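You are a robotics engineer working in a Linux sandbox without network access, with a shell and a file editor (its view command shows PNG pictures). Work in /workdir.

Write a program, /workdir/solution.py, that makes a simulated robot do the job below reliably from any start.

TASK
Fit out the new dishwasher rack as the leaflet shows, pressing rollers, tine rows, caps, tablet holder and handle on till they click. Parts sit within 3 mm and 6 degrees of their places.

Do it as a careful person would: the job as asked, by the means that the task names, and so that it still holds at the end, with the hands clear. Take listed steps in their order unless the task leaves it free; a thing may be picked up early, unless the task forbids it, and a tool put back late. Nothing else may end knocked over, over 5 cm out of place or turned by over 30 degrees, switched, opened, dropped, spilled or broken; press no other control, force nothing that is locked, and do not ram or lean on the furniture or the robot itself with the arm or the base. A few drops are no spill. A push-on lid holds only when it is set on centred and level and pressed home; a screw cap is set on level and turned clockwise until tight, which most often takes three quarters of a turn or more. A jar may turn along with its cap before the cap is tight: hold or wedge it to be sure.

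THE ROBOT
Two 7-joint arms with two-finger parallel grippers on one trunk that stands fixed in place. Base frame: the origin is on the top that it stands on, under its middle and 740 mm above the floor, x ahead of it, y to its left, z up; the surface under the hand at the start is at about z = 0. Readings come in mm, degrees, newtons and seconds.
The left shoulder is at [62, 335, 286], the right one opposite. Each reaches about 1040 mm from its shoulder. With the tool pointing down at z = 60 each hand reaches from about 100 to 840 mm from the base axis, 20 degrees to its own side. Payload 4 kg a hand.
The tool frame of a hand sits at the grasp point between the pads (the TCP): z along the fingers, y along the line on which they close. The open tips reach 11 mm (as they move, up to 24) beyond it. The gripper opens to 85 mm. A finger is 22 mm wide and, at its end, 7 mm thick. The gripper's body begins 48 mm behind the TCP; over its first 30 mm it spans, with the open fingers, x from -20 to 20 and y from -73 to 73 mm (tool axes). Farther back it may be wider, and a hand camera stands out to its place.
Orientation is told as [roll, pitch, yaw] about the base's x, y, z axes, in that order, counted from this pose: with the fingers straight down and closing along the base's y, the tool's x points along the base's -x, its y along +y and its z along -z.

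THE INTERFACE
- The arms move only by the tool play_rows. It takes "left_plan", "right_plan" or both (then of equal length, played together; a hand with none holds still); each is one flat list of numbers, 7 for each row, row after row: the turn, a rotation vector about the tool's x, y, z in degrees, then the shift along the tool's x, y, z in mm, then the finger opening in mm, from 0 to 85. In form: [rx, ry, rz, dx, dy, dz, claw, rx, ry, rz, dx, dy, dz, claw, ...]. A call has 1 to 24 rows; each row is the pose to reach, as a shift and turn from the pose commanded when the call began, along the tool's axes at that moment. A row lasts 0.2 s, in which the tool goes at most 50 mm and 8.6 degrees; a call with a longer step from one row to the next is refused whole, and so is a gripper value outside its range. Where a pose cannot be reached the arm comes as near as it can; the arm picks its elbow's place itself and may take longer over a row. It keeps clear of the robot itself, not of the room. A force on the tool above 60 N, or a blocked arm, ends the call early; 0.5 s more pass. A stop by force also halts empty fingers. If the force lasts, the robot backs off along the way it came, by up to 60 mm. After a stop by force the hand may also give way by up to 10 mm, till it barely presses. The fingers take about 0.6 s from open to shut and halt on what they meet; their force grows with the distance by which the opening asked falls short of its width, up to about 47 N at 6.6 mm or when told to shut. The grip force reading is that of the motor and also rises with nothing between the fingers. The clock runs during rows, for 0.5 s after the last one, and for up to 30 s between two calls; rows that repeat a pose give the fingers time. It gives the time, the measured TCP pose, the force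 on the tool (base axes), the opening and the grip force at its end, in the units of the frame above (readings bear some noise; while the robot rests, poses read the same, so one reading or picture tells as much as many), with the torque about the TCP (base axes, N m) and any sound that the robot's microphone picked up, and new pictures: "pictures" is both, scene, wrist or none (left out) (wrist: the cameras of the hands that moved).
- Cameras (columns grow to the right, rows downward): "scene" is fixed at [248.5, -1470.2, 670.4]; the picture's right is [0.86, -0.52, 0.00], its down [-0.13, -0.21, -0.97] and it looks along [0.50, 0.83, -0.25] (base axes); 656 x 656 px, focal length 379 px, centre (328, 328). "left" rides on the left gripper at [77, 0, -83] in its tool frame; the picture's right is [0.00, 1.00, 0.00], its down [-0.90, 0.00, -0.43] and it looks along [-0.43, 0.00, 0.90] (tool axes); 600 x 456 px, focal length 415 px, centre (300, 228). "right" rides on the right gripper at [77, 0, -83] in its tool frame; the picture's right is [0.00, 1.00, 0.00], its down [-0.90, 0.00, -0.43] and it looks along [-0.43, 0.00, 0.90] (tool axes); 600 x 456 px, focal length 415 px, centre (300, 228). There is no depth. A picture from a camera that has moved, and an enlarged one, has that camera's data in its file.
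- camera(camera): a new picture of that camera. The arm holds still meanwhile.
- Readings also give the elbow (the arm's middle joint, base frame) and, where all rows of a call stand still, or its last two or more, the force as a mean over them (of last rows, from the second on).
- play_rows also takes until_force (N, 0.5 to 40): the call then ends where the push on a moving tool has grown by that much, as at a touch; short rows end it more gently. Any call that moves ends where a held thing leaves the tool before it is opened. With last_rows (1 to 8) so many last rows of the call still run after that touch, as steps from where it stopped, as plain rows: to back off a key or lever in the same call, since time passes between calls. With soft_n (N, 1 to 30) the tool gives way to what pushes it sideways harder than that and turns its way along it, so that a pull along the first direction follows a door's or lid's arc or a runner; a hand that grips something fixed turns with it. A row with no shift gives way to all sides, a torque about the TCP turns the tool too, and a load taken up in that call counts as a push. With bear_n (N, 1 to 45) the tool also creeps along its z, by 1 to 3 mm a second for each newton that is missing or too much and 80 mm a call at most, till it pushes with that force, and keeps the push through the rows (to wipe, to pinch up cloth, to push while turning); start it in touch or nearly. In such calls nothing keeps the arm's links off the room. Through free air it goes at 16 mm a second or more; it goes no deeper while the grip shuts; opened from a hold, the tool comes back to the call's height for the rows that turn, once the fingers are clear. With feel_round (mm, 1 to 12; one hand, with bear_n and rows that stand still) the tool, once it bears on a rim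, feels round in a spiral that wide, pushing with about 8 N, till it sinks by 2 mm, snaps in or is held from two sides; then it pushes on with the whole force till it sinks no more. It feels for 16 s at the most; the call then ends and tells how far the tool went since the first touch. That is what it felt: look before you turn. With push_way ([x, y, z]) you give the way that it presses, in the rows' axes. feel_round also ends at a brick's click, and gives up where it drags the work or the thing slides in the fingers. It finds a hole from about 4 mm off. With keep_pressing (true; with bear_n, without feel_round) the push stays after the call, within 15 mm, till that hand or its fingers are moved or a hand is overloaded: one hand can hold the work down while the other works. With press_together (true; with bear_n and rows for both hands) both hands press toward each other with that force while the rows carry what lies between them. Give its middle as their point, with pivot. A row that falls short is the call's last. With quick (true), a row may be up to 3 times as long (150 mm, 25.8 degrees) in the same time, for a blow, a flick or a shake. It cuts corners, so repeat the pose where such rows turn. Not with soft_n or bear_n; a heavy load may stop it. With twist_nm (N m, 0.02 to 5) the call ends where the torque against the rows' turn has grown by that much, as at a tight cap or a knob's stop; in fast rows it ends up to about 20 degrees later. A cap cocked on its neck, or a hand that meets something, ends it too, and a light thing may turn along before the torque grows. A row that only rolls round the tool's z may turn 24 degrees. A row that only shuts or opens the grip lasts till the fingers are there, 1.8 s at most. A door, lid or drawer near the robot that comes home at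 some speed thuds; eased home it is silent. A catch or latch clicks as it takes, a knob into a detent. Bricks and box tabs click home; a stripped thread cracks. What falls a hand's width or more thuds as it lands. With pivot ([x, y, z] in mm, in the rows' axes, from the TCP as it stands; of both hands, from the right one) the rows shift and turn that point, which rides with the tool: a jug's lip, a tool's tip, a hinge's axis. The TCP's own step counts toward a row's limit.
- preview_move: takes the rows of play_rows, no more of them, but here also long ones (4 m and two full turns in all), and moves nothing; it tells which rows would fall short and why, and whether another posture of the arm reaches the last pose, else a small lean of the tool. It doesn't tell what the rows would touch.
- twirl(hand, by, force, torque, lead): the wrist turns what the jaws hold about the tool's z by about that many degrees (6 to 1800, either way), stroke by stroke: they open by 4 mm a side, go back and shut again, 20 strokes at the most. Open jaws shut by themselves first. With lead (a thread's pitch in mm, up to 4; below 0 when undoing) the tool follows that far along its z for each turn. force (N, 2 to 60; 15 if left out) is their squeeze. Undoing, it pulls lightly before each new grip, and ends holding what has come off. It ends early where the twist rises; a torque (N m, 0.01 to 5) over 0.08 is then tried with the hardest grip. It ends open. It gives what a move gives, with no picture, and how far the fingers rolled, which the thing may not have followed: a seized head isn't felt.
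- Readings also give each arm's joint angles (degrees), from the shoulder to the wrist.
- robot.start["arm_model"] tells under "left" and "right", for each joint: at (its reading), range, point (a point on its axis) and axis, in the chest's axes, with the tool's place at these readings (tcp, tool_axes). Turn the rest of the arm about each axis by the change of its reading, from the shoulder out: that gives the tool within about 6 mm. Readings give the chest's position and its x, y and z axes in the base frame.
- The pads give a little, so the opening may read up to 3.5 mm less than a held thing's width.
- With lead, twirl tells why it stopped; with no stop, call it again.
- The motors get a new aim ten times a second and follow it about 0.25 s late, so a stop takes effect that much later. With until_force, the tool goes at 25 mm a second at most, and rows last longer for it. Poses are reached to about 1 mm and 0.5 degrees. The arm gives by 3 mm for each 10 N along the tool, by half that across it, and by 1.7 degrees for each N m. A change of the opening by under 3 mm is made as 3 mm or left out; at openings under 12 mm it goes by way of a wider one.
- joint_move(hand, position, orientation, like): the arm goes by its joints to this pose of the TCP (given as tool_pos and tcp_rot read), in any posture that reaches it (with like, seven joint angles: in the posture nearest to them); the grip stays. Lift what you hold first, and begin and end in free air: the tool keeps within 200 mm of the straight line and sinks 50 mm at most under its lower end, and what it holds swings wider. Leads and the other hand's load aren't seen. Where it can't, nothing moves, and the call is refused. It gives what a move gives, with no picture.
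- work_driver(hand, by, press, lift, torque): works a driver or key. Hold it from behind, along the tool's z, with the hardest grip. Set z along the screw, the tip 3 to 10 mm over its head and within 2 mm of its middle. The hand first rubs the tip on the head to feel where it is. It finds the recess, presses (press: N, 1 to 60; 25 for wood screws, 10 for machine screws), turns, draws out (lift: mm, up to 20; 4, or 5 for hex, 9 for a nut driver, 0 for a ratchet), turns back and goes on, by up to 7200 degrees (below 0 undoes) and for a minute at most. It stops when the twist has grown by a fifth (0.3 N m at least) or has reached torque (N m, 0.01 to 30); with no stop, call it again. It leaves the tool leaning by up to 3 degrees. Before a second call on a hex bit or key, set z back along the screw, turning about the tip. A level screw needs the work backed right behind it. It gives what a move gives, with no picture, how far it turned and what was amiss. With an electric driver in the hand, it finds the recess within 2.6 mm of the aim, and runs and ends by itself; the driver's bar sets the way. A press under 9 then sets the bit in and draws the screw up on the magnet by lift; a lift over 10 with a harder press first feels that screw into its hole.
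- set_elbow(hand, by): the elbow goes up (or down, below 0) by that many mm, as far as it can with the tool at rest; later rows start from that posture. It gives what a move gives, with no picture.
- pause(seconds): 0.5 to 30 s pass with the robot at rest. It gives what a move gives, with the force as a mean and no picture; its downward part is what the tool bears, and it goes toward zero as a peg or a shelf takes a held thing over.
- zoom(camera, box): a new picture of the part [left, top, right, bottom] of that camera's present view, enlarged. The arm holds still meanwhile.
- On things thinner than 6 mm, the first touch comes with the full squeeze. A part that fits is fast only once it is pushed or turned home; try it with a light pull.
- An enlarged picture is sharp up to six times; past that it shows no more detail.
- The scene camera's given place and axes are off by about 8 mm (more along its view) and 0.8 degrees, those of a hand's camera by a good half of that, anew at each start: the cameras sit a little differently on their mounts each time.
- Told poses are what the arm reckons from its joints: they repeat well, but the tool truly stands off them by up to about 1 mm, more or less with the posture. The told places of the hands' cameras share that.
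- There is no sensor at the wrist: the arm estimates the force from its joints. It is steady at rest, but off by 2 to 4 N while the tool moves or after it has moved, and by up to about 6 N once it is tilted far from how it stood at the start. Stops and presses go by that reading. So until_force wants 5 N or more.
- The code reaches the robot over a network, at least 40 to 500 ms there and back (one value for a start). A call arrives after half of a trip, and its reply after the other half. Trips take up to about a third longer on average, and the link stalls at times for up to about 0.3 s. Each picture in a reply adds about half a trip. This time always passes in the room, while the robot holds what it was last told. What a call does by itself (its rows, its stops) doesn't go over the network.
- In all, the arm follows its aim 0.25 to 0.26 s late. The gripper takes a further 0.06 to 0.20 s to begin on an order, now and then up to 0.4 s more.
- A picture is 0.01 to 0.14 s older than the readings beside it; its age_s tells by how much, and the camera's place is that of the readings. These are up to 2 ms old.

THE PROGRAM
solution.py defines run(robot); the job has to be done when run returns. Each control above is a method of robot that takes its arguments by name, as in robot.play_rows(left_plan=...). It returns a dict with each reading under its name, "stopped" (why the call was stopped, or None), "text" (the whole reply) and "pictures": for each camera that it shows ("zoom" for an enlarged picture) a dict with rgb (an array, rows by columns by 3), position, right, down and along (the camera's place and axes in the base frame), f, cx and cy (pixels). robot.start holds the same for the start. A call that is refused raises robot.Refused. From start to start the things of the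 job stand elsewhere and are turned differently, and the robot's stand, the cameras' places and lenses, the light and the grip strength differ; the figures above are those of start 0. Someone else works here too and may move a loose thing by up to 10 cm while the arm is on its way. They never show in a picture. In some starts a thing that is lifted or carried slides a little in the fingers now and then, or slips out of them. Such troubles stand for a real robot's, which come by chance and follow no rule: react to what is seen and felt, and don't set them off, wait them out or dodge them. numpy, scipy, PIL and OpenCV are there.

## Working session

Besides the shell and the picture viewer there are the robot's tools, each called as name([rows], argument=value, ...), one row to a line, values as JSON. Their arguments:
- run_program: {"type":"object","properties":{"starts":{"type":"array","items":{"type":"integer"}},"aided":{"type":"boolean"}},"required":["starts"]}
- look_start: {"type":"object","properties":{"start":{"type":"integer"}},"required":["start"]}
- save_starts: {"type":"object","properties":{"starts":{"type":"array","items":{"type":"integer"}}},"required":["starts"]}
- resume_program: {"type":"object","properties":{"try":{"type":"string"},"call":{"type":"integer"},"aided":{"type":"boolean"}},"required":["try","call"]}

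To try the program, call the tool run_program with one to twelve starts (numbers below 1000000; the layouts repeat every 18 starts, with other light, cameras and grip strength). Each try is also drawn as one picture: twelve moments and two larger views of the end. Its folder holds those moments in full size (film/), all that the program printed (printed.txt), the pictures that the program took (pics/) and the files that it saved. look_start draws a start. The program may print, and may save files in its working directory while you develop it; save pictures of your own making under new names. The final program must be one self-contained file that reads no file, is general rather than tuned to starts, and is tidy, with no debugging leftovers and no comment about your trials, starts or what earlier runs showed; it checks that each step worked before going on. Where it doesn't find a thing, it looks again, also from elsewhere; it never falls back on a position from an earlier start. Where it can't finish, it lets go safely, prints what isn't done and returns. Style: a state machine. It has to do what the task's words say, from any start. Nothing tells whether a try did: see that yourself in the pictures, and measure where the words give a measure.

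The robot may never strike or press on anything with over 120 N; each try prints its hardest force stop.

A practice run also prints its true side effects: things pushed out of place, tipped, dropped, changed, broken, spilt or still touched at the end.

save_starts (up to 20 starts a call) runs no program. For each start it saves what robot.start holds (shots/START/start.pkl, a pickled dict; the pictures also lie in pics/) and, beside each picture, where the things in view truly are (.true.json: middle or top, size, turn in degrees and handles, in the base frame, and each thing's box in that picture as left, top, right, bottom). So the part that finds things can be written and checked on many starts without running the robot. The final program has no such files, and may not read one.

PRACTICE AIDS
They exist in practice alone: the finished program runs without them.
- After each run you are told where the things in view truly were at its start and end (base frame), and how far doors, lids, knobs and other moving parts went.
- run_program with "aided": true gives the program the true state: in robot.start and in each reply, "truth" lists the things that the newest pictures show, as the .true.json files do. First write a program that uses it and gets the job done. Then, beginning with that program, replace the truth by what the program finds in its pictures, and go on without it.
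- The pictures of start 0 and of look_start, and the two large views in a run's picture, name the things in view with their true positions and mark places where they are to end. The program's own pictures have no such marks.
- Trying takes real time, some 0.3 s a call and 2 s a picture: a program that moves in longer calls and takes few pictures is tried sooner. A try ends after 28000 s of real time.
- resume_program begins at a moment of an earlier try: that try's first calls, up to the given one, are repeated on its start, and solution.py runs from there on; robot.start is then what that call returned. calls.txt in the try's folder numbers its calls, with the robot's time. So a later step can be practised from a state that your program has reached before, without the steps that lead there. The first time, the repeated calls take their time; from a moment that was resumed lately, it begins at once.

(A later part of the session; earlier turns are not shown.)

```bash
cd /workdir && cat src/38_kinds.py src/40_scene.py
```

```text
# ---------------------------------------------------------------- the parts

UPRIGHT, UPSIDE_DOWN = np.eye(3), turn(X, 180)
Y_UP, X_UP = turn(X, 90), turn(Y, -90)
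LEAST_PLAY = 2.0


class Hold:
    """A way to take a part: the line on which the pads close, the width there, and the patch that they can touch.

    The patch is a box round the middle; a side of zero makes it a line, as on a cylinder. The margin is kept between
    the fingers' backs and the part, where they could wedge in it.
    """

    def __init__(self, axis, width, middle, patch, cost=0.0, margin=0.0):
        self.axis, self.width, self.middle, self.cost, self.margin = unit(axis), width, np.array(middle, float), cost, margin
        ticks = [spaced(-size / 2, size / 2, 1.0) for size in patch]
        self.patch = self.middle + np.stack(np.meshgrid(*ticks), -1).reshape(-1, 3)
        self.is_line = np.count_nonzero(patch) == 1
        self.gap, self.shut = int(min(round(width + 2 * LEAST_PLAY), OPEN)), round(width - 2)
        self.has_play = self.gap - width > LEAST_PLAY

    def grips(self, shape):
        """The tool's poses, in the part's frame, that hold it well, and their costs."""
        across = frame_along(self.axis)[:, 0]
        far = np.linalg.norm(self.patch - self.middle, axis=1).max()
        tip, step = finger_tip(self.shut), max(1.5, far / 8)
        tools = []
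        for angle in np.arange(0, 360, 7.5):
            z = turn(self.axis, angle) @ across
            axes = np.column_stack([np.cross(self.axis, z), self.axis, z])
            tools += [pose(self.middle + axes @ (aside, 0, depth - tip), axes)
                      for depth in np.arange(16, -far, -step) for aside in (-8, -5, -2.5, 0, 2.5, 5, 8)]
        tools = np.array(tools)
        patch = (self.patch - tools[:, None, :3, 3]) @ tools[:, :3, :3]
        held = (np.abs(patch[..., 0]) < PAD_WIDTH / 2 - 0.5) & (patch[..., 2] < tip - 0.5) & (patch[..., 2] > tip - PAD_LENGTH)
        span = held.sum(1) if self.is_line else np.sqrt(held.sum(1))
        centre = (patch * held[..., None]).sum(1) / np.maximum(held.sum(1), 1)[:, None]
        middle = ((self.middle - tools[:, None, :3, 3]) @ tools[:, :3, :3])[:, 0]
        cost = (self.cost + np.interp(span, (4, 6, 12), (8, 2.1, 0)) + 0.06 * np.abs(centre[:, 0])
                + 0.04 * np.abs(middle[:, 0]) + 0.3 * np.maximum(centre[:, 2] - tip + 5, 0))
        tools, cost = tools[span >= 4], cost[span >= 4]
        points = np.vstack([finger_points(self.gap)[0], PALM_POINTS])
        points = points[points[:, 2] > -55]
        inner = (np.abs(points[:, 1]) < self.gap / 2 + 0.1) & (points[:, 2] > finger_tip(self.gap) - PAD_LENGTH - 0.1)
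        room = np.zeros((len(tools), 2))
        for k in range(0, len(tools), 100):
            distance = shape.room(placed(tools[k:k + 100], points), self.margin + 2)
            room[k:k + 100] = np.column_stack([distance[:, inner].min(1), distance[:, ~inner].min(1) - self.margin])
        fits = (room[:, 0] > (self.gap - self.width) / 2 - 0.4) & (room[:, 1] > -0.1)
        tools, cost = tools[fits], (cost + 0.6 * (2 - room[:, 1]))[fits]
        return np.vstack([tools, tools @ pose(rotation=turn(Z, 180))]), np.tile(cost, 2)


class Kind:
    """A kind of part: its shape, the ways in which it rests and is held, and its seats on the rack or on its host.

    Its rests are listed by how many quarter turns they are from upright, and topples tells how unlikely it is to be
    found upside down. Its seat begins to guide it at the height lead above home, and lets it sink freely to below snug.
    One that clicks has a crown: the height at which the fingertips can press on it, and their gap for that.
    """

    def __init__(self, name, shape, rests, holds, seats, lead, snug, crown=None, is_round=False, topples=0.15, host=None):
        self.name, self.shape, self.holds, self.host = name, shape, holds, host
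        self.lead, self.snug, self.crown, self.is_round, self.topples = lead, snug, crown, is_round, topples
        self.rests = [pose((0, 0, -(shape.skin @ r[2]).min()), r) for r in rests]
        self.seats = [pose(seat) for seat in seats]
        self.spins = np.array([pose(rotation=turn(Z, a)) for a in range(0, 360, 15 if is_round else 180)])
        self.area = min(silhouette(apply(rest, shape.corners)[..., :2] + 100, (200, 200)).sum() for rest in self.rests)

    def grips(self):
        """All its grips: the tool's poses, the costs, and the number of each one's hold."""
        found = [hold.grips(self.shape) for hold in self.holds]
        return (*(np.concatenate(column) for column in zip(*found)),
                np.concatenate([np.full(len(f[0]), k) for k, f in enumerate(found)]))

    def same_turn(self, a, b):
        """The angle between two of its poses, less what its symmetry allows."""
        if self.is_round:
            return angle_between(a[:3, 2], b[:3, 2])
        return min(apart(a @ spin, b)[1] for spin in self.spins)

    def is_at(self, where, seat):
        off = apply(where, self.shape.middle) - apply(seat, self.shape.middle)
        return norm(off) < 2.9 and self.same_turn(where, seat) < (5.5 if self.crown else 4.0)

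    def stands_on(self, where, seat, slack=1.0):
        """Whether it is so far onto a seat, and so true to it, that a push from above will take it home."""
        off = apply(where, self.shape.middle) - apply(seat, self.shape.middle)
        righted = pose(rotation=turn_onto(where[:3, 2], Z) @ where[:3, :3])
        return (norm(off[:2]) < 2.5 * slack and -3 < off[2] < self.snug
                and angle_between(where[:3, 2], Z) < 8 * slack and self.same_turn(righted, seat) < 4 * slack)

    def end_for_end(self, where):
        return where @ pose(2 * self.shape.middle[2] * Z, UPSIDE_DOWN)

    def resting(self, rest, yaw, spot):
        """Its pose at rest, with its middle above a spot on a level surface."""
        where = pose(rotation=turn(Z, yaw)) @ rest
        return shifted(where, spot - apply(where, self.shape.middle) * [1, 1, 0])

    def nearest_rest(self, where):
        """The number of the rest that a pose comes nearest to, and that pose levelled to it."""
        options = []
        for number, rest in enumerate(self.rests):
            for spin in self.spins:
                up = where[:3, :3] @ spin[:3, :3] @ rest[2, :3]
                options.append((angle_between(up, Z), number, turn_onto(up, Z) @ where[:3, :3] @ spin[:3, :3]))
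        _, number, rotation = min(options, key=lambda option: option[0])
        return number, pose(apply(where, self.shape.middle) - rotation @ self.shape.middle, rotation)

    def yaws(self, rest, step):
        """The turns about the vertical that look different in this way of resting."""
        if abs(rest[2, 2]) < 0.9:
            return np.arange(0, 360, step)
        return [0] if self.is_round else np.arange(0, 180, step)


ROLLER = Kind(
    "roller clip", roller_shape(), [UPRIGHT, X_UP, UPSIDE_DOWN],
    [Hold(X, 17, (0, 0, 20), (0, 0, 22)), Hold(Y, 68, (0, 0, 12), (12, 0, 0)), Hold(Y, 17, (0, 0, 27), (0, 0, 8), 1)]
    + [Hold(turn(X, angle) @ Z, 24, (0, 22, 12), (12, 0, 0), 1) for angle in (-30, 0, 30)],
    [np.subtract(peg, 7 * Z) for peg in ROLLER_PEGS], 10, 5.2, (33, 0))
ROW = Kind(
    "tine row", row_shape(), [UPRIGHT, Y_UP],
    [Hold(Y, 12, (0, 0, 25), (24, 0, 18)), Hold(X, 56.5, (0, 0, 36), (0, 0, 30), 3, margin=2.5),
     Hold(Z, 35.5, (0, 0, 17.75), (24, 10, 0))],
    ROW_PLACES, 9, 7.0, (35.5, 0))
CAP = Kind(
    "prong cap", cap_shape(), [UPRIGHT, Y_UP, UPSIDE_DOWN],
    [Hold(X, 14, (0, 0, 9), (0, 0, 16)), Hold(Z, 19, (0, 0, 9.5), (9, 9, 0))],
    [np.subtract(top, 11 * Z) for top in PRONG_TOPS], 11, 5.2, (19, 0), is_round=True, topples=0.0)
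CUP = Kind(
    "tablet holder", cup_shape(), [UPRIGHT, Y_UP, UPSIDE_DOWN],
    [Hold(X, 38, (0, 0, 14), (0, 0, 26)), Hold(Z, 28, (0, 0, 14), (26, 26, 0), 1)],
    [CUP_PEG], 8, 8.8, (27.7, 26), is_round=True)
BASKET = Kind(
    "cutlery holder", basket_shape(), [UPRIGHT, Y_UP, X_UP],
    [Hold(X, 56, (0, 0, 44), (0, 30, 34)), Hold(X, 56, (0, 34, 31), (0, 24, 30), 2), Hold(Z, 62, (18, 0, 31), (20, 30, 0), 2)],
    [POCKET], 8, 3.5)
DIVIDER = Kind(
    "cutlery divider", divider_shape(), [UPRIGHT, X_UP @ turn(Z, 27.3), X_UP @ turn(Z, -27.3)],
    [Hold(turn(Z, angle) @ X, 16, (0, 0, 69), (0, 0, 22)) for angle in (0, 63, 90, 117)],
    [4 * Z], 58, 3.0, host=BASKET)
HANDLE = Kind(
    "handle", handle_shape(), [UPRIGHT, Y_UP, UPSIDE_DOWN],
    [Hold(Y, 14, (0, 0, 10), (24, 0, 18)), Hold(X, 85, (0, 0, 10), (0, 0, 19), 3), Hold(Z, 20, (0, 0, 10), (24, 10, 0))],
    [HANDLE_PLACE], 9, 7.0, (20, 0))
LEAFLET_ORDER = [ROLLER, ROW, CAP, CUP, BASKET, DIVIDER, HANDLE]


# ---------------------------------------------------------------- keeping track of the parts

LOOSE = np.array([6, 6, 3, 8, 8, 10])
AT_REST = np.array([3, 3, 0.2, 0.1, 0.1, 5])
NUDGED = np.array([3, 3, 0.5, 0.15, 0.15, 1.5])
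PLAY = np.array([1, 1, 0.1, 0.05, 0.05, 0.7])
SURE, LIKELY, FAINT, GONE = 0.66, 0.6, 0.45, 0.33
PLENTY, MOVED = 120, 115.0


class Scene:
    """What is known of the bench: the large things, the loose parts and the parts that are fitted."""

    def __init__(self, rack, trays, leaflet):
        self.rack, self.trays = rack, trays
        self.tall = [Body("robot", ROBOT_FEET, np.eye(4)), leaflet]
        self.loose, self.fitted, self.ruled_out = [], [], []

    def bodies(self, without=()):
        return [b for b in (self.rack, *self.trays, *self.tall, *self.loose, *self.fitted) if b not in without]

    def in_rack(self, spot, margins=(0, 0)):
        return bool((np.abs(apply(inverse(self.rack.pose), spot)[:2]) < np.add((126, 100), margins)).all())

    def is_in_the_way(self, part):
        """Whether a loose part lies on the rack or so near it that it may block a seat."""
        return self.in_rack(part.middle(), (60, 20))

    def floor(self, spot):
        """The height of the surface on which something at this spot would rest."""
        if self.in_rack(spot):
            return 9.0
        inside = [(np.abs(apply(inverse(tray.pose), spot)[:2]) < TRAY_SIZE / 2).all() for tray in self.trays]
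        return TRAY_FLOOR if any(inside) else 0.0

    def near(self, spot, reach):
        """The bodies that may hide something at this spot."""
        return [b for b in self.bodies(self.trays) if norm(b.middle() - spot) < b.shape.reach + reach + 80]

    def showing(self, part, views):
        """Those of the views that show most of a part."""
        return [view for view in views if view.shows(part, self.near(part.middle(), 0)) > 0.7]

    def refit(self, part, views, reaches, without=None):
        others = [other for other in self.near(part.middle(), part.shape.reach) if other is not without]
        views = [view for view in views if view.inside(view.project(part.middle())[0], -60)]
        part.support = part.creases = part.seen = 0
        if views:
            fit(views, [part], others, reaches)

    def evidence(self, kind, view):
        """How well each pixel suits a kind's colour. The rack would pass for white, so on it only what is paler counts."""
        suits = view.suits(kind.shape.colour)
        bare = view.covered([self.rack]) & ~view.covered(self.fitted + view.foreground) & (view.suits("grey") > 0.5)
        if kind is ROW and bare.any():
            paleness = np.log(view.rgb + 8) @ np.array([4, 0, -3], np.float32)
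            paler = suits * ramp(paleness - np.median(paleness[bare]), 0.15, 0.4)
            return np.where(view.covered([self.rack], 3), cv2.morphologyEx(paler, cv2.MORPH_OPEN, disc(2)), suits)
        return suits

    def guesses(self, kind, view, evidence, box):
        """The resting poses whose silhouettes match the evidence within a box of the picture best."""
        shape, centre = kind.shape, box[:2] + (box[2:] - 1) / 2
        spot = view.on_level(centre, shape.middle[2] * 0.7)
        cell = max(shape.reach / 45, 0.6) * view.f / view.project(spot)[1]
        half = int(1.15 * shape.reach / max(shape.reach / 45, 0.6)) + 9
        size = np.ceil(box[2:] / cell / 2).astype(int) + half
        warp = np.column_stack([np.eye(2) / cell, size - centre / cell])
        patch = cv2.warpAffine(cv2.GaussianBlur(evidence, (0, 0), 0.4 * cell), warp, tuple(2 * size + 1))
        peaks = []
        for rest in kind.rests:
            for yaw in kind.yaws(rest, 7.5 if shape.reach > 40 else 12):
                where = kind.resting(rest, yaw, spot * [1, 1, 0])
                middle = apply(where, shape.middle)
                hulls = view.project(apply(where, shape.corners))[0] - view.project(middle)[0]
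                stencil = silhouette(hulls / cell + half, (2 * half + 1,) * 2)
                _, best, _, at = cv2.minMaxLoc(match_outline(patch, stencil, 3.0))
                pixel = centre + (np.array(at) + half - size) * cell
                floor = self.floor(view.on_level(pixel, middle[2]))
                peaks.append((best, shifted(where, view.on_level(pixel, middle[2] + floor) - middle)))
        peaks.sort(key=lambda peak: -peak[0])
        chosen = []
        for score, where in peaks:
            alike = any(kind.same_turn(where, other) < 20 and apart(where, other)[0] < shape.reach / 2 for other in chosen)
            if len(chosen) < 4 and not alike and score > max(0.25, 0.75 * peaks[0][0]):
                chosen.append(where)
        return chosen

    def guesses_round(self, part, views):
        """Resting poses for whatever of a part's colour the views show about its place."""
        poses = []
        for view in views:
            alike = [other for other in self.loose + self.fitted if other.kind is part.kind]
            evidence = np.where(view.covered(alike + view.foreground, 2), np.float32(0.25), self.evidence(part.kind, view))
            pixel, depth = view.project(part.middle())
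            half = max(8, 0.45 * part.shape.reach) * view.f / depth
            poses += self.guesses(part.kind, view, evidence, np.r_[pixel - half, 2 * half, 2 * half])[:2]
        return poses

    def discover(self, kind, views):
        """Adds the parts of a kind that the views plainly show and that are not known yet; gives back doubtful finds."""
        doubtful = []
        for view in views:
            suits = self.evidence(kind, view)
            rows, columns = np.mgrid[:view.size[1], :view.size[0]]
            spots = view.on_level(np.dstack([columns, rows]), 10.0)
            pixel_area = (view.project(spots)[1] / view.f) ** 2
            known = [b for b in self.loose + self.fitted if b.kind is kind] + self.tall + view.foreground
            blind = view.covered(known, 1.5 + view.f / 300) | ~on_bench(spots)
            tried = np.zeros_like(blind)
            for _ in range(14):
                solid = ((suits > 0.5) & ~blind & ~tried).astype(np.uint8)
                count, labels, boxes, _ = cv2.connectedComponentsWithStats(cv2.morphologyEx(solid, cv2.MORPH_CLOSE, np.ones((3, 3))))
                areas = np.bincount(labels.ravel(), pixel_area.ravel(), count) / kind.area
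                areas[0] = 0
                areas[areas > 12] = 0
                if areas.max() < 0.3:
                    break
                blob = int(areas.argmax())
                evidence = np.where(blind, np.float32(0.25), suits)
                best = self.identify(kind, self.guesses(kind, view, evidence, boxes[blob, :4]), views)
                if best and best.support > SURE and self.showing(best, views) and not self.overlaps(best):
                    best.is_sure = True
                    self.loose.append(best)
                    blind |= view.covered([best], 1.5 + view.f / 300)
                else:
                    doubtful += [best] if best and best.support > FAINT else []
                    tried |= labels == blob
        return doubtful

    def identify(self, kind, poses, views, hint=np.zeros(3)):
        """The part, fitted from one of these poses or turned end for end, that suits the views best.

        The hint is the direction in which its top is thought to point.
        """
        def tried(where):
            part = Body(kind, kind.shape, where, LOOSE)
            self.refit(part, views, (5, 2.5, 1.2))
            likely = 0.1 * hint @ part.pose[:3, 2] if hint.any() else -kind.topples * (part.pose[2, 2] < -0.7)
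            return merit(part, views, self.near(part.middle(), 0)) + likely, part

        options = [tried(where) for where in poses]
        for _ in range(2):
            options += [tried(kind.end_for_end(part.pose)) for _, part in options[len(options) - len(poses):]]
        return max(options, key=lambda option: option[0], default=(0, None))[1]

    def level(self, part, views):
        """Refines a part's pose, and takes it to be at rest on the floor if the views bear that out."""
        part.expect(part.pose, LOOSE)
        self.refit(part, views, (1.2, 0.6))
        level = part.kind.nearest_rest(part.pose)[1]
        sink = apply(level, part.shape.skin)[:, 2].min() - self.floor(part.middle())
        if part.kind.same_turn(level, part.pose) < 10 and abs(sink) < 2.5:
            rested = Body(part.kind, part.shape, shifted(level, -sink * Z), AT_REST)
            self.refit(rested, views, (1.2, 0.6), part)
            if rested.support > part.support - (0.1 if sink < 0 else 0.04):
                part.pose, part.support = rested.pose, rested.support

    def overlaps(self, part):
        others = [other for other in self.near(part.middle(), 0) if other is not part and other.kind is not part.kind.host]
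        return any((other.distance(part.skin()) < -1.5).mean() > 0.1 for other in others)

    def missing(self, kind):
        return len(kind.seats) - sum(part.kind is kind for part in self.loose + self.fitted)

    def update(self, views, spared=None):
        """Refits the things that the views show, forgets parts that are gone, and looks for any that may have moved."""
        showing, unseen = [view for view in views if view.shows(self.rack, self.tall) > 0.35], []
        if showing:
            self.follow_rack(showing)
        for part in [part for part in self.loose if part is not spared]:
            showing = self.showing(part, views)
            if showing:
                part.expect(part.pose, LOOSE)
                self.refit(part, showing, (3, 1.2))
                if part.support < (GONE if part.is_sure else FAINT) or self.overlaps(part):
                    self.loose.remove(part)
                part.is_sure = part.support > (FAINT if part.is_sure else SURE)
            else:
                unseen.append(part)
        doubtful = [part for part in self.loose if not part.is_sure]
        self.loose = [part for part in self.loose if part.is_sure]
        for kind in LEAFLET_ORDER:
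            known, elsewhere = len(self.loose), [part for part in unseen if part.kind is kind]
            doubtful += self.discover(kind, views) if self.missing(kind) > 0 or elsewhere else []
            for new in sorted(self.loose[known:], key=lambda part: part.support):
                if self.missing(kind) < 0:
                    moved = [part for part in self.loose if part in elsewhere and norm(part.middle() - new.middle()) < MOVED]
                    self.loose.remove(min(moved, key=lambda part: norm(part.middle() - new.middle()), default=new))
        for part in sorted(doubtful, key=lambda part: -part.support):
            is_new = all(other.kind is not part.kind or norm(other.middle() - part.middle()) > 20 for other in self.ruled_out)
            if is_new and self.missing(part.kind) > 0 and not self.overlaps(part):
                self.loose.append(part)

    def follow_rack(self, views, reaches=(4, 1.5, 0.6), others=()):
        """Refits the rack, with the fitted parts on it. Its grid repeats, so after a jump its place is in doubt."""
        def tried(where, spread, reaches):
            rack = Body("rack", RACK, standing(where), spread)
            fit(views, [rack], [*self.tall, *self.loose, *self.fitted, *others], reaches)
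            return rack

        best = tried(self.rack.pose, NUDGED, reaches)
        if best.support < SURE and best.seen > PLENTY:
            steps = itertools.product((-18, 0, 18), (-18, 0, 18), [0], [0], [0], np.radians([-5, 0, 5]))
            farther = max((tried(nudged(self.rack.pose, np.array(step)), STANDING, (10, 4)) for step in steps),
                          key=lambda rack: rack.support * min(rack.seen, PLENTY))
            farther = tried(farther.pose, NUDGED, (4, 1.5, 0.6))
            best = farther if farther.support > max(best.support + 0.1, LIKELY) and farther.seen > PLENTY else best
        if best.support < FAINT and best.seen > PLENTY or apart(best.pose, self.rack.pose)[0] > 6:
            self.rack.is_sure = False
        if best.support > FAINT:
            self.move_rack(best.pose)

    def find_rack_again(self, views):
        """Finds the rack anywhere in the views, turned about as it was."""
        yaw = heading(self.rack.pose[:3, 0] @ BENCH_AXES)
        rack = find_rack(views, self.tall, yaw + np.arange(-40, 41, 4))
        if rack.support > GONE:
            self.move_rack(standing(rack.pose))
        self.rack.is_sure = True
        self.follow_rack(views)

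    def follow_part(self, part, views):
        """Refits a part that sits on the rack with some play."""
        part.expect(part.pose, PLAY)
        self.refit(part, views, (2, 0.6))
        if part.support > FAINT:
            part.seat = inverse(self.rack.pose) @ part.pose
        self.move_rack(self.rack.pose)

    def move_rack(self, where):
        self.rack.pose = where
        for part in self.fitted:
            part.pose = where @ part.seat
```

```bash
cd /workdir && cat src/50_arm.py src/60_planning.py
```

```text
# ---------------------------------------------------------------- the arm

SHOULDER = np.array([60.0, 330.0, 285.7])
UPPER_ARM, FOREARM, HAND, REACH = 420.8, 314.4, 309.5, 726.0
LINK_RADIUS, BULGE = 49.0, 28.0
POINTING_DOWN = np.diag([-1.0, 1.0, -1.0])
FLANGE = np.diag([-1.0, -1.0, 1.0])
CLICK, TOUCH = "snap", 7.0


def tool_at(joints):
    """The left tool's pose at these joint angles."""
    upper = turn(Z, -joints[0]) @ turn(Y, joints[1])
    fore = upper @ turn(Z, joints[2]) @ turn(Y, joints[3])
    hand = fore @ turn(Z, joints[4]) @ turn(Y, joints[5]) @ turn(Z, joints[6])
    return pose(SHOULDER + UPPER_ARM * upper[:, 2] + FOREARM * fore[:, 2] + HAND * hand[:, 2], hand @ FLANGE)


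def wrist_at(tools):
    """Where the wrist is at the tool's poses, from the shoulder."""
    return tools[..., :3, 3] - HAND * tools[..., :3, 2] - SHOULDER


def within_reach(tool):
    """The pose, drawn level toward the shoulder as far as the arm needs that."""
    wrist = wrist_at(tool)
    most = math.sqrt(max(REACH ** 2 - wrist[2] ** 2, 0))
    return shifted(tool, wrist * [1, 1, 0] * min(most / max(norm(wrist[:2]), 1) - 1, 0))


def postures(tools, bodies=()):
    """For each of the tool's poses: the joint angles with the elbow up, and the arm's ease.

    That is how far the joints are from any limit, and the links from the wall and from a leaflet among the bodies.
    """
    wrist = wrist_at(tools)
    span, azimuth = np.linalg.norm(wrist, axis=1), np.arctan2(wrist[:, 1], wrist[:, 0])
    elbow = np.arccos(np.clip((span ** 2 - UPPER_ARM ** 2 - FOREARM ** 2) / (2 * UPPER_ARM * FOREARM), -1, 1))
    lean = (np.arctan2(np.hypot(wrist[:, 0], wrist[:, 1]), wrist[:, 2])
            - np.arctan2(FOREARM * np.sin(elbow), UPPER_ARM + FOREARM * np.cos(elbow)))
    fore = Rotation.from_euler("ZY", np.column_stack([azimuth, lean + elbow])).as_matrix()
    hand = fore.transpose(0, 2, 1) @ tools[:, :3, :3] @ FLANGE
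    sign = np.where(hand[:, 0, 2] < -0.1 * np.abs(hand[:, 1, 2]), -1, 1)
    joints = np.degrees(np.column_stack([
        -azimuth, lean, 0 * lean, elbow, np.arctan2(sign * hand[:, 1, 2], sign * hand[:, 0, 2]),
        sign * np.arccos(np.clip(hand[:, 2, 2], -1, 1)), np.arctan2(sign * hand[:, 2, 1], -sign * hand[:, 2, 0])]))
    ease = [REACH + 3 - span, (span - 262) / 2, 111 - np.abs(joints[:, 5]), 162 - np.abs(joints[:, 6]), 100 - np.abs(joints[:, 0])]
    middle = wrist - FOREARM * fore[:, :, 2]
    axis = [share * middle for share in np.geomspace(0.15, 1, 10)]
    axis += [point + BULGE * fore[:, :, 1] for point in axis]
    axis += [middle + share * (wrist - middle) + side * BULGE * fore[:, :, 1] for share in np.linspace(0, 1, 6) for side in (-1, 1)]
    ease += [BACK_WALL - LINK_RADIUS - (SHOULDER + point) @ ACROSS for point in axis[-12:]]
    for leaflet in (body for body in bodies if body.shape is LEAFLET):
        ease += [leaflet.distance(SHOULDER + point) - LINK_RADIUS for point in axis]
    return joints, np.min(ease, axis=0)


def steps_between(start, end, step):
    distance, angle = apart(end, start)
    n = max(1, math.ceil(max(distance / step, angle / min(8.0, step / 3))))
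    return [nudged(start, difference(end, start) * (k + 1) / n) for k in range(n)]


class Arm:
    """An arm's readings and moves. Each move is reckoned from where the tool is measured to be."""

    def __init__(self, robot, side):
        self.robot, self.side, self.gap, self.heard = robot, side, OPEN, ""
        self.read(robot.start)
        self.idle = self.force

    def read(self, reply):
        angles = Rotation.from_euler("xyz", reply[self.side + "_tcp_rot"], degrees=True)
        self.tool = pose(reply[self.side + "_tool_pos"], angles.as_matrix() @ POINTING_DOWN)
        self.force = np.array(reply[self.side + "_wrist_force"], float)
        self.joints = np.array(reply[self.side + "_joint angles"], float)
        self.width, self.squeeze = reply[self.side + "_finger_gap"], reply[self.side + "_grip_force"]
        self.stopped = reply.get("stopped")
        self.heard += str(reply.get("heard") or "")

    def play(self, poses, **options):
        back, rows = inverse(self.tool), []
        for step in (back @ p for p in poses):
            rows += [*np.degrees(turn_vector(step[:3, :3])), *step[:3, 3], self.gap]
        self.read(self.robot.play_rows(**{self.side + "_plan": [float(v) for v in rows]}, **options))

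    def move(self, *targets, step=45.0, **options):
        """Goes through the targets in straight lines, and tells whether it came to the last."""
        while True:
            rows = [(k, p) for k, target in enumerate(targets)
                    for p in steps_between(targets[k - 1] if k else self.tool, target, step)]
            rows.append(rows[-1])
            self.play([p for _, p in rows[:24]], **options)
            distance, angle = apart(self.tool, rows[:24][-1][1])
            if self.stopped or distance > 8 or angle > 3:
                return False
            if len(rows) <= 25:
                return True
            targets = targets[rows[24][0]:]

    def swing(self, target, joints):
        """Goes to a pose by a joint move, in the posture nearest to these angles, and tells whether it came there."""
        angles = Rotation.from_matrix(target[:3, :3] @ POINTING_DOWN).as_euler("xyz", degrees=True)
        try:
            self.read(self.robot.joint_move(
                hand=self.side, position=target[:3, 3].tolist(), orientation=angles.tolist(), like=joints.tolist()))
        except self.robot.Refused:
            return self.move(target)
        return not self.stopped

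    def settle(self, target):
        """Takes out what a move has left of the way to the target; so short a move tends to overshoot."""
        for _ in range(2):
            if max(apart(self.tool, target)) > 0.4:
                self.move(nudged(self.tool, 0.55 * difference(target, self.tool)), step=10.0)

    def shift(self, by, **options):
        return self.move(shifted(self.tool, by), **options)

    def grip(self, gap):
        self.gap = float(np.clip(gap, 0, OPEN))
        self.play([self.tool])

    def feel(self):
        """Bears down lightly and feels round till what the hand holds sinks in."""
        self.play([self.tool] * 2, bear_n=12.0, feel_round=4.0, push_way=(-self.tool[2, :3]).tolist())

    def touch(self, depth, step=1.5):
        """Goes straight down by this much at most, till the hand or its load touches."""
        self.idle = self.force
        self.shift(-depth * Z, step=step, until_force=TOUCH)

    def press(self, most, lowest):
        """After a touch, presses harder step by step and yields sideways, till a click or a limit; then lets up."""
        give = 0.15 * (Z + self.tool[2, 2] * self.tool[:3, 2])
        for _ in range(14):
            load = self.force - self.idle
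            if CLICK not in self.heard and load[2] < most and self.tool[2, 3] > lowest:
                self.shift(0.1 * load * [1, 1, 0] - np.clip(most + 1 - load[2], 3, 9) * give)
        for _ in range(2):
            load = self.force - self.idle
            if load[2] > 6:
                self.shift(0.1 * load * [1, 1, 0] + 1.2 * (load[2] - 2) * give)


# ---------------------------------------------------------------- planning a part's way

MOST_TILT, MOST_SLANT, ROOMY = 70.0, 40.0, 6.0
ENTRY, HOVER = 25.0, 60.0
DETOUR, DEAD_END, WORST = 5.0, 15.0, 60.0


class Terrain:
    """The heights of the things round a spot, each widened by a margin.

    What lies under a thing counts as taken, so a pose that has room can be reached from straight above.
    """

    def __init__(self, bodies, centre, radius, cell, margin=0.0):
        self.corner, self.cell = np.array([centre[0] - radius, centre[1] - radius, 0], np.float32), cell
        heights = np.zeros((round(2 * radius / cell),) * 2, np.float32)
        hulls = np.vstack([apply(body.pose, body.shape.blocks) for body in bodies])
        for hull in hulls[np.argsort(hulls[..., 2].max(1))]:
            corners = np.round((hull - self.corner)[:, 1::-1] / cell * 16).astype(np.int32)
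            cv2.fillConvexPoly(heights, cv2.convexHull(corners), float(hull[:, 2].max()), cv2.LINE_8, 4)
        self.heights = cv2.dilate(heights, disc(margin / cell))

    def look_up(self, grid, points):
        index = ((points - self.corner) / self.cell + 0.5).astype(np.int32)
        return grid[tuple(np.clip(index[..., k], 0, n - 1) for k, n in enumerate(grid.shape))]

    def above(self, points):
        return points[..., 2] - self.look_up(self.heights, points)

    def beside(self, level):
        """For each cell, the distance to the nearest thing that rises above a level and above the trays' floors."""
        free = (self.heights <= max(level, TRAY_FLOOR + 1)).astype(np.uint8)
        return cv2.distanceTransform(free, cv2.DIST_L2, cv2.DIST_MASK_PRECISE) * self.cell

    def distances(self):
        squares, layers = [], []
        for level in np.arange(0, min(self.heights.max(), 150) + ROOMY + 2, self.cell):
            squares = [np.minimum(self.beside(level), ROOMY) ** 2, *squares[:int(ROOMY / self.cell)]]
            layers.append(np.sqrt(np.min([s + (k * self.cell) ** 2 for k, s in enumerate(squares)], 0)).astype(np.float16))
        return np.stack(layers, -1)

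    def room(self, points):
        return self.look_up(self.distances, points)


def bench_terrain(bodies, margin):
    return Terrain(bodies, BENCH_AXES @ (650, 0, 0), 750, 4.0, margin)


def way_out(tool):
    """The direction in which the open fingers leave a part: upward, along the pads."""
    return unit(Z - tool[2, 1] * tool[:3, 1])


class Site:
    """The surroundings of a spot, and the room that the hand has there."""

    def __init__(self, bodies, spot):
        self.bodies, self.fine, self.coarse = bodies, Terrain(bodies, spot, 140, 1.0), bench_terrain(bodies, 10)

    def tip_height(self, tools, gap):
        return self.fine.above(placed(tools, finger_corners(gap, 4))).min(1)

    def finger_room(self, tools, gap, count=None):
        points, slack = finger_points(gap)
        return (self.fine.room(placed(tools, points[:count])) - slack[:count]).min(1)

    def tightness(self, tools, shut, gap):
        """The cost of what the arm and the hand lack in room at these poses; infinite where they don't fit."""
        tests = [
            (lambda t: np.minimum(self.tip_height(t, shut), self.tip_height(t, gap)), 1.0, 2.5, 1.0),
            (lambda t: self.finger_room(t, gap, 150), 0.9, 0.9, 0.0),
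            (lambda t: np.minimum(postures(t, self.bodies)[1], postures(pose(HOVER * Z) @ t)[1]), 3.0, 20.0, 0.08),
            (lambda t: self.coarse.above(placed(t, PALM_POINTS)).min(1), 4.0, 14.0, 0.12),
            (lambda t: self.finger_room(t, gap), 0.9, 4.5, 0.8)]
        cost, left = np.zeros(len(tools)), np.arange(len(tools))
        for measure, least, ample, weight in tests:
            if len(left):
                found = np.concatenate([measure(tools[left[k:k + 500]]) for k in range(0, len(left), 500)])
                cost[left] += np.where(found < least, np.inf, weight * np.maximum(ample - found, 0))
                left = left[found >= least]
        return cost

    def opening(self, where, grip, hold, shape):
        """The opening that leaves the fingers most play on their way in and out, or None if none is free."""
        tool = where @ grip
        offsets = [k * way_out(tool) for k in (0, 3, 6, 10, 15, 20, ENTRY)]
        tools = np.array([shifted(tool, by) for by in offsets + [offsets[-1] + k * Z for k in (10, 20, 30)]])
        options = []
        for gap in {min(hold.gap + extra, int(OPEN)) for extra in range(0, 13, 2)}:
            own = shape.room(placed(inverse(where) @ tools, finger_points(gap)[0]), ROOMY).min()
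            if self.tip_height(tool[None], gap)[0] > 0.9:
                options.append((min(own + 0.6, self.finger_room(tools, gap).min()), -gap))
        room, gap = max(options, default=(0, 0))
        return -gap if room > 0.45 else None


class Station:
    """The poses at a site in any of which a part may be taken up or set down, and what a grip costs there.

    On a seat the tool should stand more upright, and fingers without play would pull the part off again as they leave.
    """

    def __init__(self, site, poses, extra=0.0, is_seat=False):
        self.site, self.poses, self.is_seat = site, np.array(poses), is_seat
        self.extra = (np.zeros(len(poses)) + extra).astype(np.float32)

    def leanings(self, grips):
        """For each pose and grip, the cost of the tool's tilt and of the slant of the line on which it closes."""
        up = self.poses[:, 2, :3].astype(np.float32)
        tilt = np.degrees(np.arccos(np.clip(-up @ grips[:, :3, 2].T.astype(np.float32), -1, 1)))
        slant = np.degrees(np.arcsin(np.clip(np.abs(up @ grips[:, :3, 1].T.astype(np.float32)), 0, 1)))
        cost = (1.5 if self.is_seat else 0.8) * (tilt / 45) ** 2 + 0.12 * slant + self.extra[:, None]
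        cost += 0.4 * (np.maximum(tilt - 61, 0) + np.maximum(slant - 26, 0))
        return np.where((tilt < MOST_TILT) & (slant < MOST_SLANT), cost, np.inf)

    def costs(self, grips, hold, budget):
        """For each grip of a hold, its least cost here within its budget, and the number of the pose that has it."""
        cost = self.leanings(grips) + (2 * DEAD_END if self.is_seat and not hold.has_play else 0)
        cost[cost > budget] = np.inf
        i, j = np.nonzero(np.isfinite(cost))
        cost[i, j] += self.site.tightness(self.poses[i] @ grips[j], hold.shut, hold.gap)
        return cost.min(0), cost.argmin(0)


class Plan:
    """How a part gets from where it is to its next place: the grip, and the pose and the opening at both ends."""

    def __init__(self, cost, hold, grip, start, end, gaps):
        self.cost, self.hold, self.grip, self.start, self.end = cost, hold, grip, start, end
        (self.start_gap, self.end_gap), self.is_seating = gaps, False


def best_plan(kind, start, end, worst, shunned=()):
    """The cheapest plan from one station to another, or None; grips near those that are shunned cost more."""
    grips, own, holds = kind.grips
    own = own + sum(3.5 * (np.abs(grips - grip)[:, :3] < [0.25, 0.25, 0.25, 5]).all((1, 2)) for grip in shunned)
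    least = np.zeros((2, len(grips)))
    for k in range(0, len(grips), 2000):
        least[:, k:k + 2000] = [station.leanings(grips[k:k + 2000]).min(0) for station in (start, end)]
    bound = own + least.sum(0)
    order, best = np.argsort(bound), None
    for k in range(0, np.isfinite(bound).sum(), 120):
        batch = order[k:k + 120][bound[order[k:k + 120]] < worst - 0.3]
        options = []
        for number in set(holds[batch]):
            chosen = batch[holds[batch] == number]
            taking, first = start.costs(grips[chosen], kind.holds[number], worst - own[chosen] - least[1, chosen])
            setting, last = end.costs(grips[chosen], kind.holds[number], worst - own[chosen] - taking)
            options += zip(own[chosen] + taking + setting, chosen, first, last)
        for cost, index, first, last in sorted(options)[:8]:
            if cost < worst:
                hold, grip, poses = kind.holds[holds[index]], grips[index], (start.poses[first], end.poses[last])
                gaps = [station.site.opening(where, grip, hold, kind.shape) for station, where in zip((start, end), poses)]
                if all(gaps):
                    best, worst = Plan(cost, hold, grip, *poses, gaps), cost
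    return best


def free_spots(scene, part, most):
    """Spots with room round them where a part can be set down, within easy reach and far from each other."""
    terrain = bench_terrain(scene.bodies([part]), 0)
    cells = np.argwhere(np.ones_like(terrain.heights, bool)[::3, ::3]) * 3
    spots = terrain.corner + np.column_stack([cells * terrain.cell, terrain.heights[tuple(cells.T)]])
    on_map = (spots @ BENCH_AXES)[:, :2]
    edge = np.minimum(on_map - BENCH_LOW, BENCH_HIGH - 210 - on_map).min(1)
    low, high, tall = (terrain.look_up(terrain.beside(level), spots) - part.shape.reach for level in (0, TRAY_RIM + 1, 100))
    span = np.linalg.norm(spots[:, :2] - SHOULDER[:2], axis=1)
    score = (np.minimum(low, 25) + 0.5 * np.minimum(high, 90) + 0.3 * np.minimum(tall, 220) + 0.5 * np.minimum(edge, 130)
             - 0.2 * np.maximum(np.abs(span - 490) - 60, 0) - 0.02 * np.linalg.norm(spots - part.middle(), axis=1)
             + 15 * (spots[:, 2] > 0))
    score[(low < 20 - 0.6 * part.shape.reach) | (edge < part.shape.reach + 40)] = -np.inf
    chosen = []
    while len(chosen) < most and np.isfinite(score.max()):
        chosen.append(spots[score.argmax()])
        score[np.linalg.norm(spots - chosen[-1], axis=1) < 110] = -np.inf
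    return chosen


def resting_station(site, kind, rest, spot, yaws, extras=0.0):
    """A station with a part at rest on a spot at any of the yaws, each of which may cost something extra."""
    spins = kind.spins if abs(rest[2, 2]) < 0.9 else [np.eye(4)]
    poses = np.array([kind.resting(rest, yaw, spot) for yaw in yaws])
    extras = np.where(site.fine.room(placed(poses, kind.shape.skin)).min(1) < ROOMY, np.inf, extras)
    return Station(site, [where @ spin for where in poses for spin in spins], extra=np.repeat(extras, len(spins)))


def plan_rest(kind, start, home, site, spot, number, worst, shunned):
    """A plan to set a part down in one of its rests, turned so that it can be taken on from there."""
    rest, yaws = kind.rests[number], range(0, 360, 30 if number else 15)
    plan = best_plan(kind, start, resting_station(site, kind, rest, spot, yaws), worst, shunned)
    if not plan or number == 0:
        return plan
    onward = [home, resting_station(site, kind, kind.rests[number - 1], spot, range(0, 360, 30), DETOUR)]
    extras = []
    for yaw in yaws:
        stop = resting_station(site, kind, rest, spot, [yaw])
        plans = [best_plan(kind, stop, station, DEAD_END) for station in onward]
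        extras.append(min([p.cost for p in plans if p], default=DEAD_END + 0.02 * norm(spot - SHOULDER)))
    return best_plan(kind, start, resting_station(site, kind, rest, spot, yaws, extras), worst, shunned)


def plan_onward(scene, part, hold, grip, seat=None):
    """A plan for a part that is held already: to its seat if one is given and can be reached, else to a free spot."""
    kind, bodies = part.kind, scene.bodies()
    stations = [] if seat is None else [Station(Site(bodies, seat[:3, 3]), seat @ kind.spins, is_seat=True)]
    for spot in free_spots(scene, part, 3):
        site = Site(bodies, spot)
        stations += [resting_station(site, kind, rest, spot, range(0, 360, 15), DETOUR * (number + 2))
                     for number, rest in enumerate(kind.rests)]
    options = [(*station.costs(grip[None], hold, np.inf), station) for station in stations]
    (cost,), (index,), station = min(options, key=lambda option: option[0][0], default=([np.inf], [0], None))
    if not np.isfinite(cost):
        return None
    gap = station.site.opening(station.poses[index], grip, hold, kind.shape) or hold.gap
    plan = Plan(cost, hold, grip, None, station.poses[index], (gap, gap))
    plan.is_seating = station.is_seat
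    return plan


def plan_move(scene, part, seat, shunned=(), ignored=()):
    """The next move of a part: to its seat if that is easy, else to a free spot from where it will be easier."""
    kind, bodies = part.kind, scene.bodies([part, *ignored])
    start = Station(Site(bodies, part.middle()), part.pose @ kind.spins)
    home = Station(Site(bodies, seat[:3, 3]), seat @ kind.spins, is_seat=True)
    best = best_plan(kind, start, home, WORST, shunned)
    if best:
        best.is_seating = True
    sites = [(spot, Site(bodies, spot)) for spot in free_spots(scene, part, 3)]
    for number in range(kind.nearest_rest(part.pose)[0] + 1):
        for spot, site in sites:
            budget = (best.cost if best else WORST) - DETOUR
            plan = budget > 2 and plan_rest(kind, start, home, site, spot, number, budget, shunned)
            if plan:
                best, plan.cost = plan, plan.cost + DETOUR
    return best


def plan_touch(scene, part, spot, gap, most_tilt, joints):
    """The tool's pose at which the fingertips rest on a spot on top of a part, and whether the hand has room there."""
    tools = []
    for yaw, tilt in itertools.product(range(0, 360, 15), range(-most_tilt, most_tilt + 1, 8)):
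        axes = turn(Z, yaw) @ turn(Y, tilt) @ POINTING_DOWN
        tools.append(pose(spot - axes @ (-np.sign(tilt) * (PAD_WIDTH / 2 - 2), 0, finger_tip(gap)), axes))
    tools = np.array(tools)
    cost = Site([*scene.bodies([part]), part], spot).tightness(pose(6 * Z) @ tools, gap, gap)
    best = (np.minimum(cost, 99) + 40 * (1 + tools[:, 2, 2]) + 0.005 * np.abs(postures(tools)[0] - joints).max(1)).argmin()
    return tools[best], np.isfinite(cost[best])


def plan_drag(scene, part):
    """The spot on top of a part by which it can be dragged, and the shift that takes it to where it has more room."""
    skin, middle = part.skin(), part.middle()
    terrain = Terrain(scene.bodies([part]), middle, 140, 1.0)
    free = np.minimum(terrain.beside(skin[:, 2].min() + 2), 30)

    def gain(shift):
        rooms = [terrain.look_up(free, skin + share * shift) for share in (0.25, 0.5, 0.75, 1)]
        return rooms[-1].mean() - 100 * sum((room < 1).mean() for room in rooms) - 0.1 * norm(middle + shift - SHOULDER)

    shifts = [turn(Z, yaw) @ X * length for yaw in range(0, 360, 15) for length in (15, 35)]
    return skin[(skin[:, 2] - 0.7 * np.linalg.norm((skin - middle)[:, :2], axis=1)).argmax()], max(shifts, key=gain)
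```

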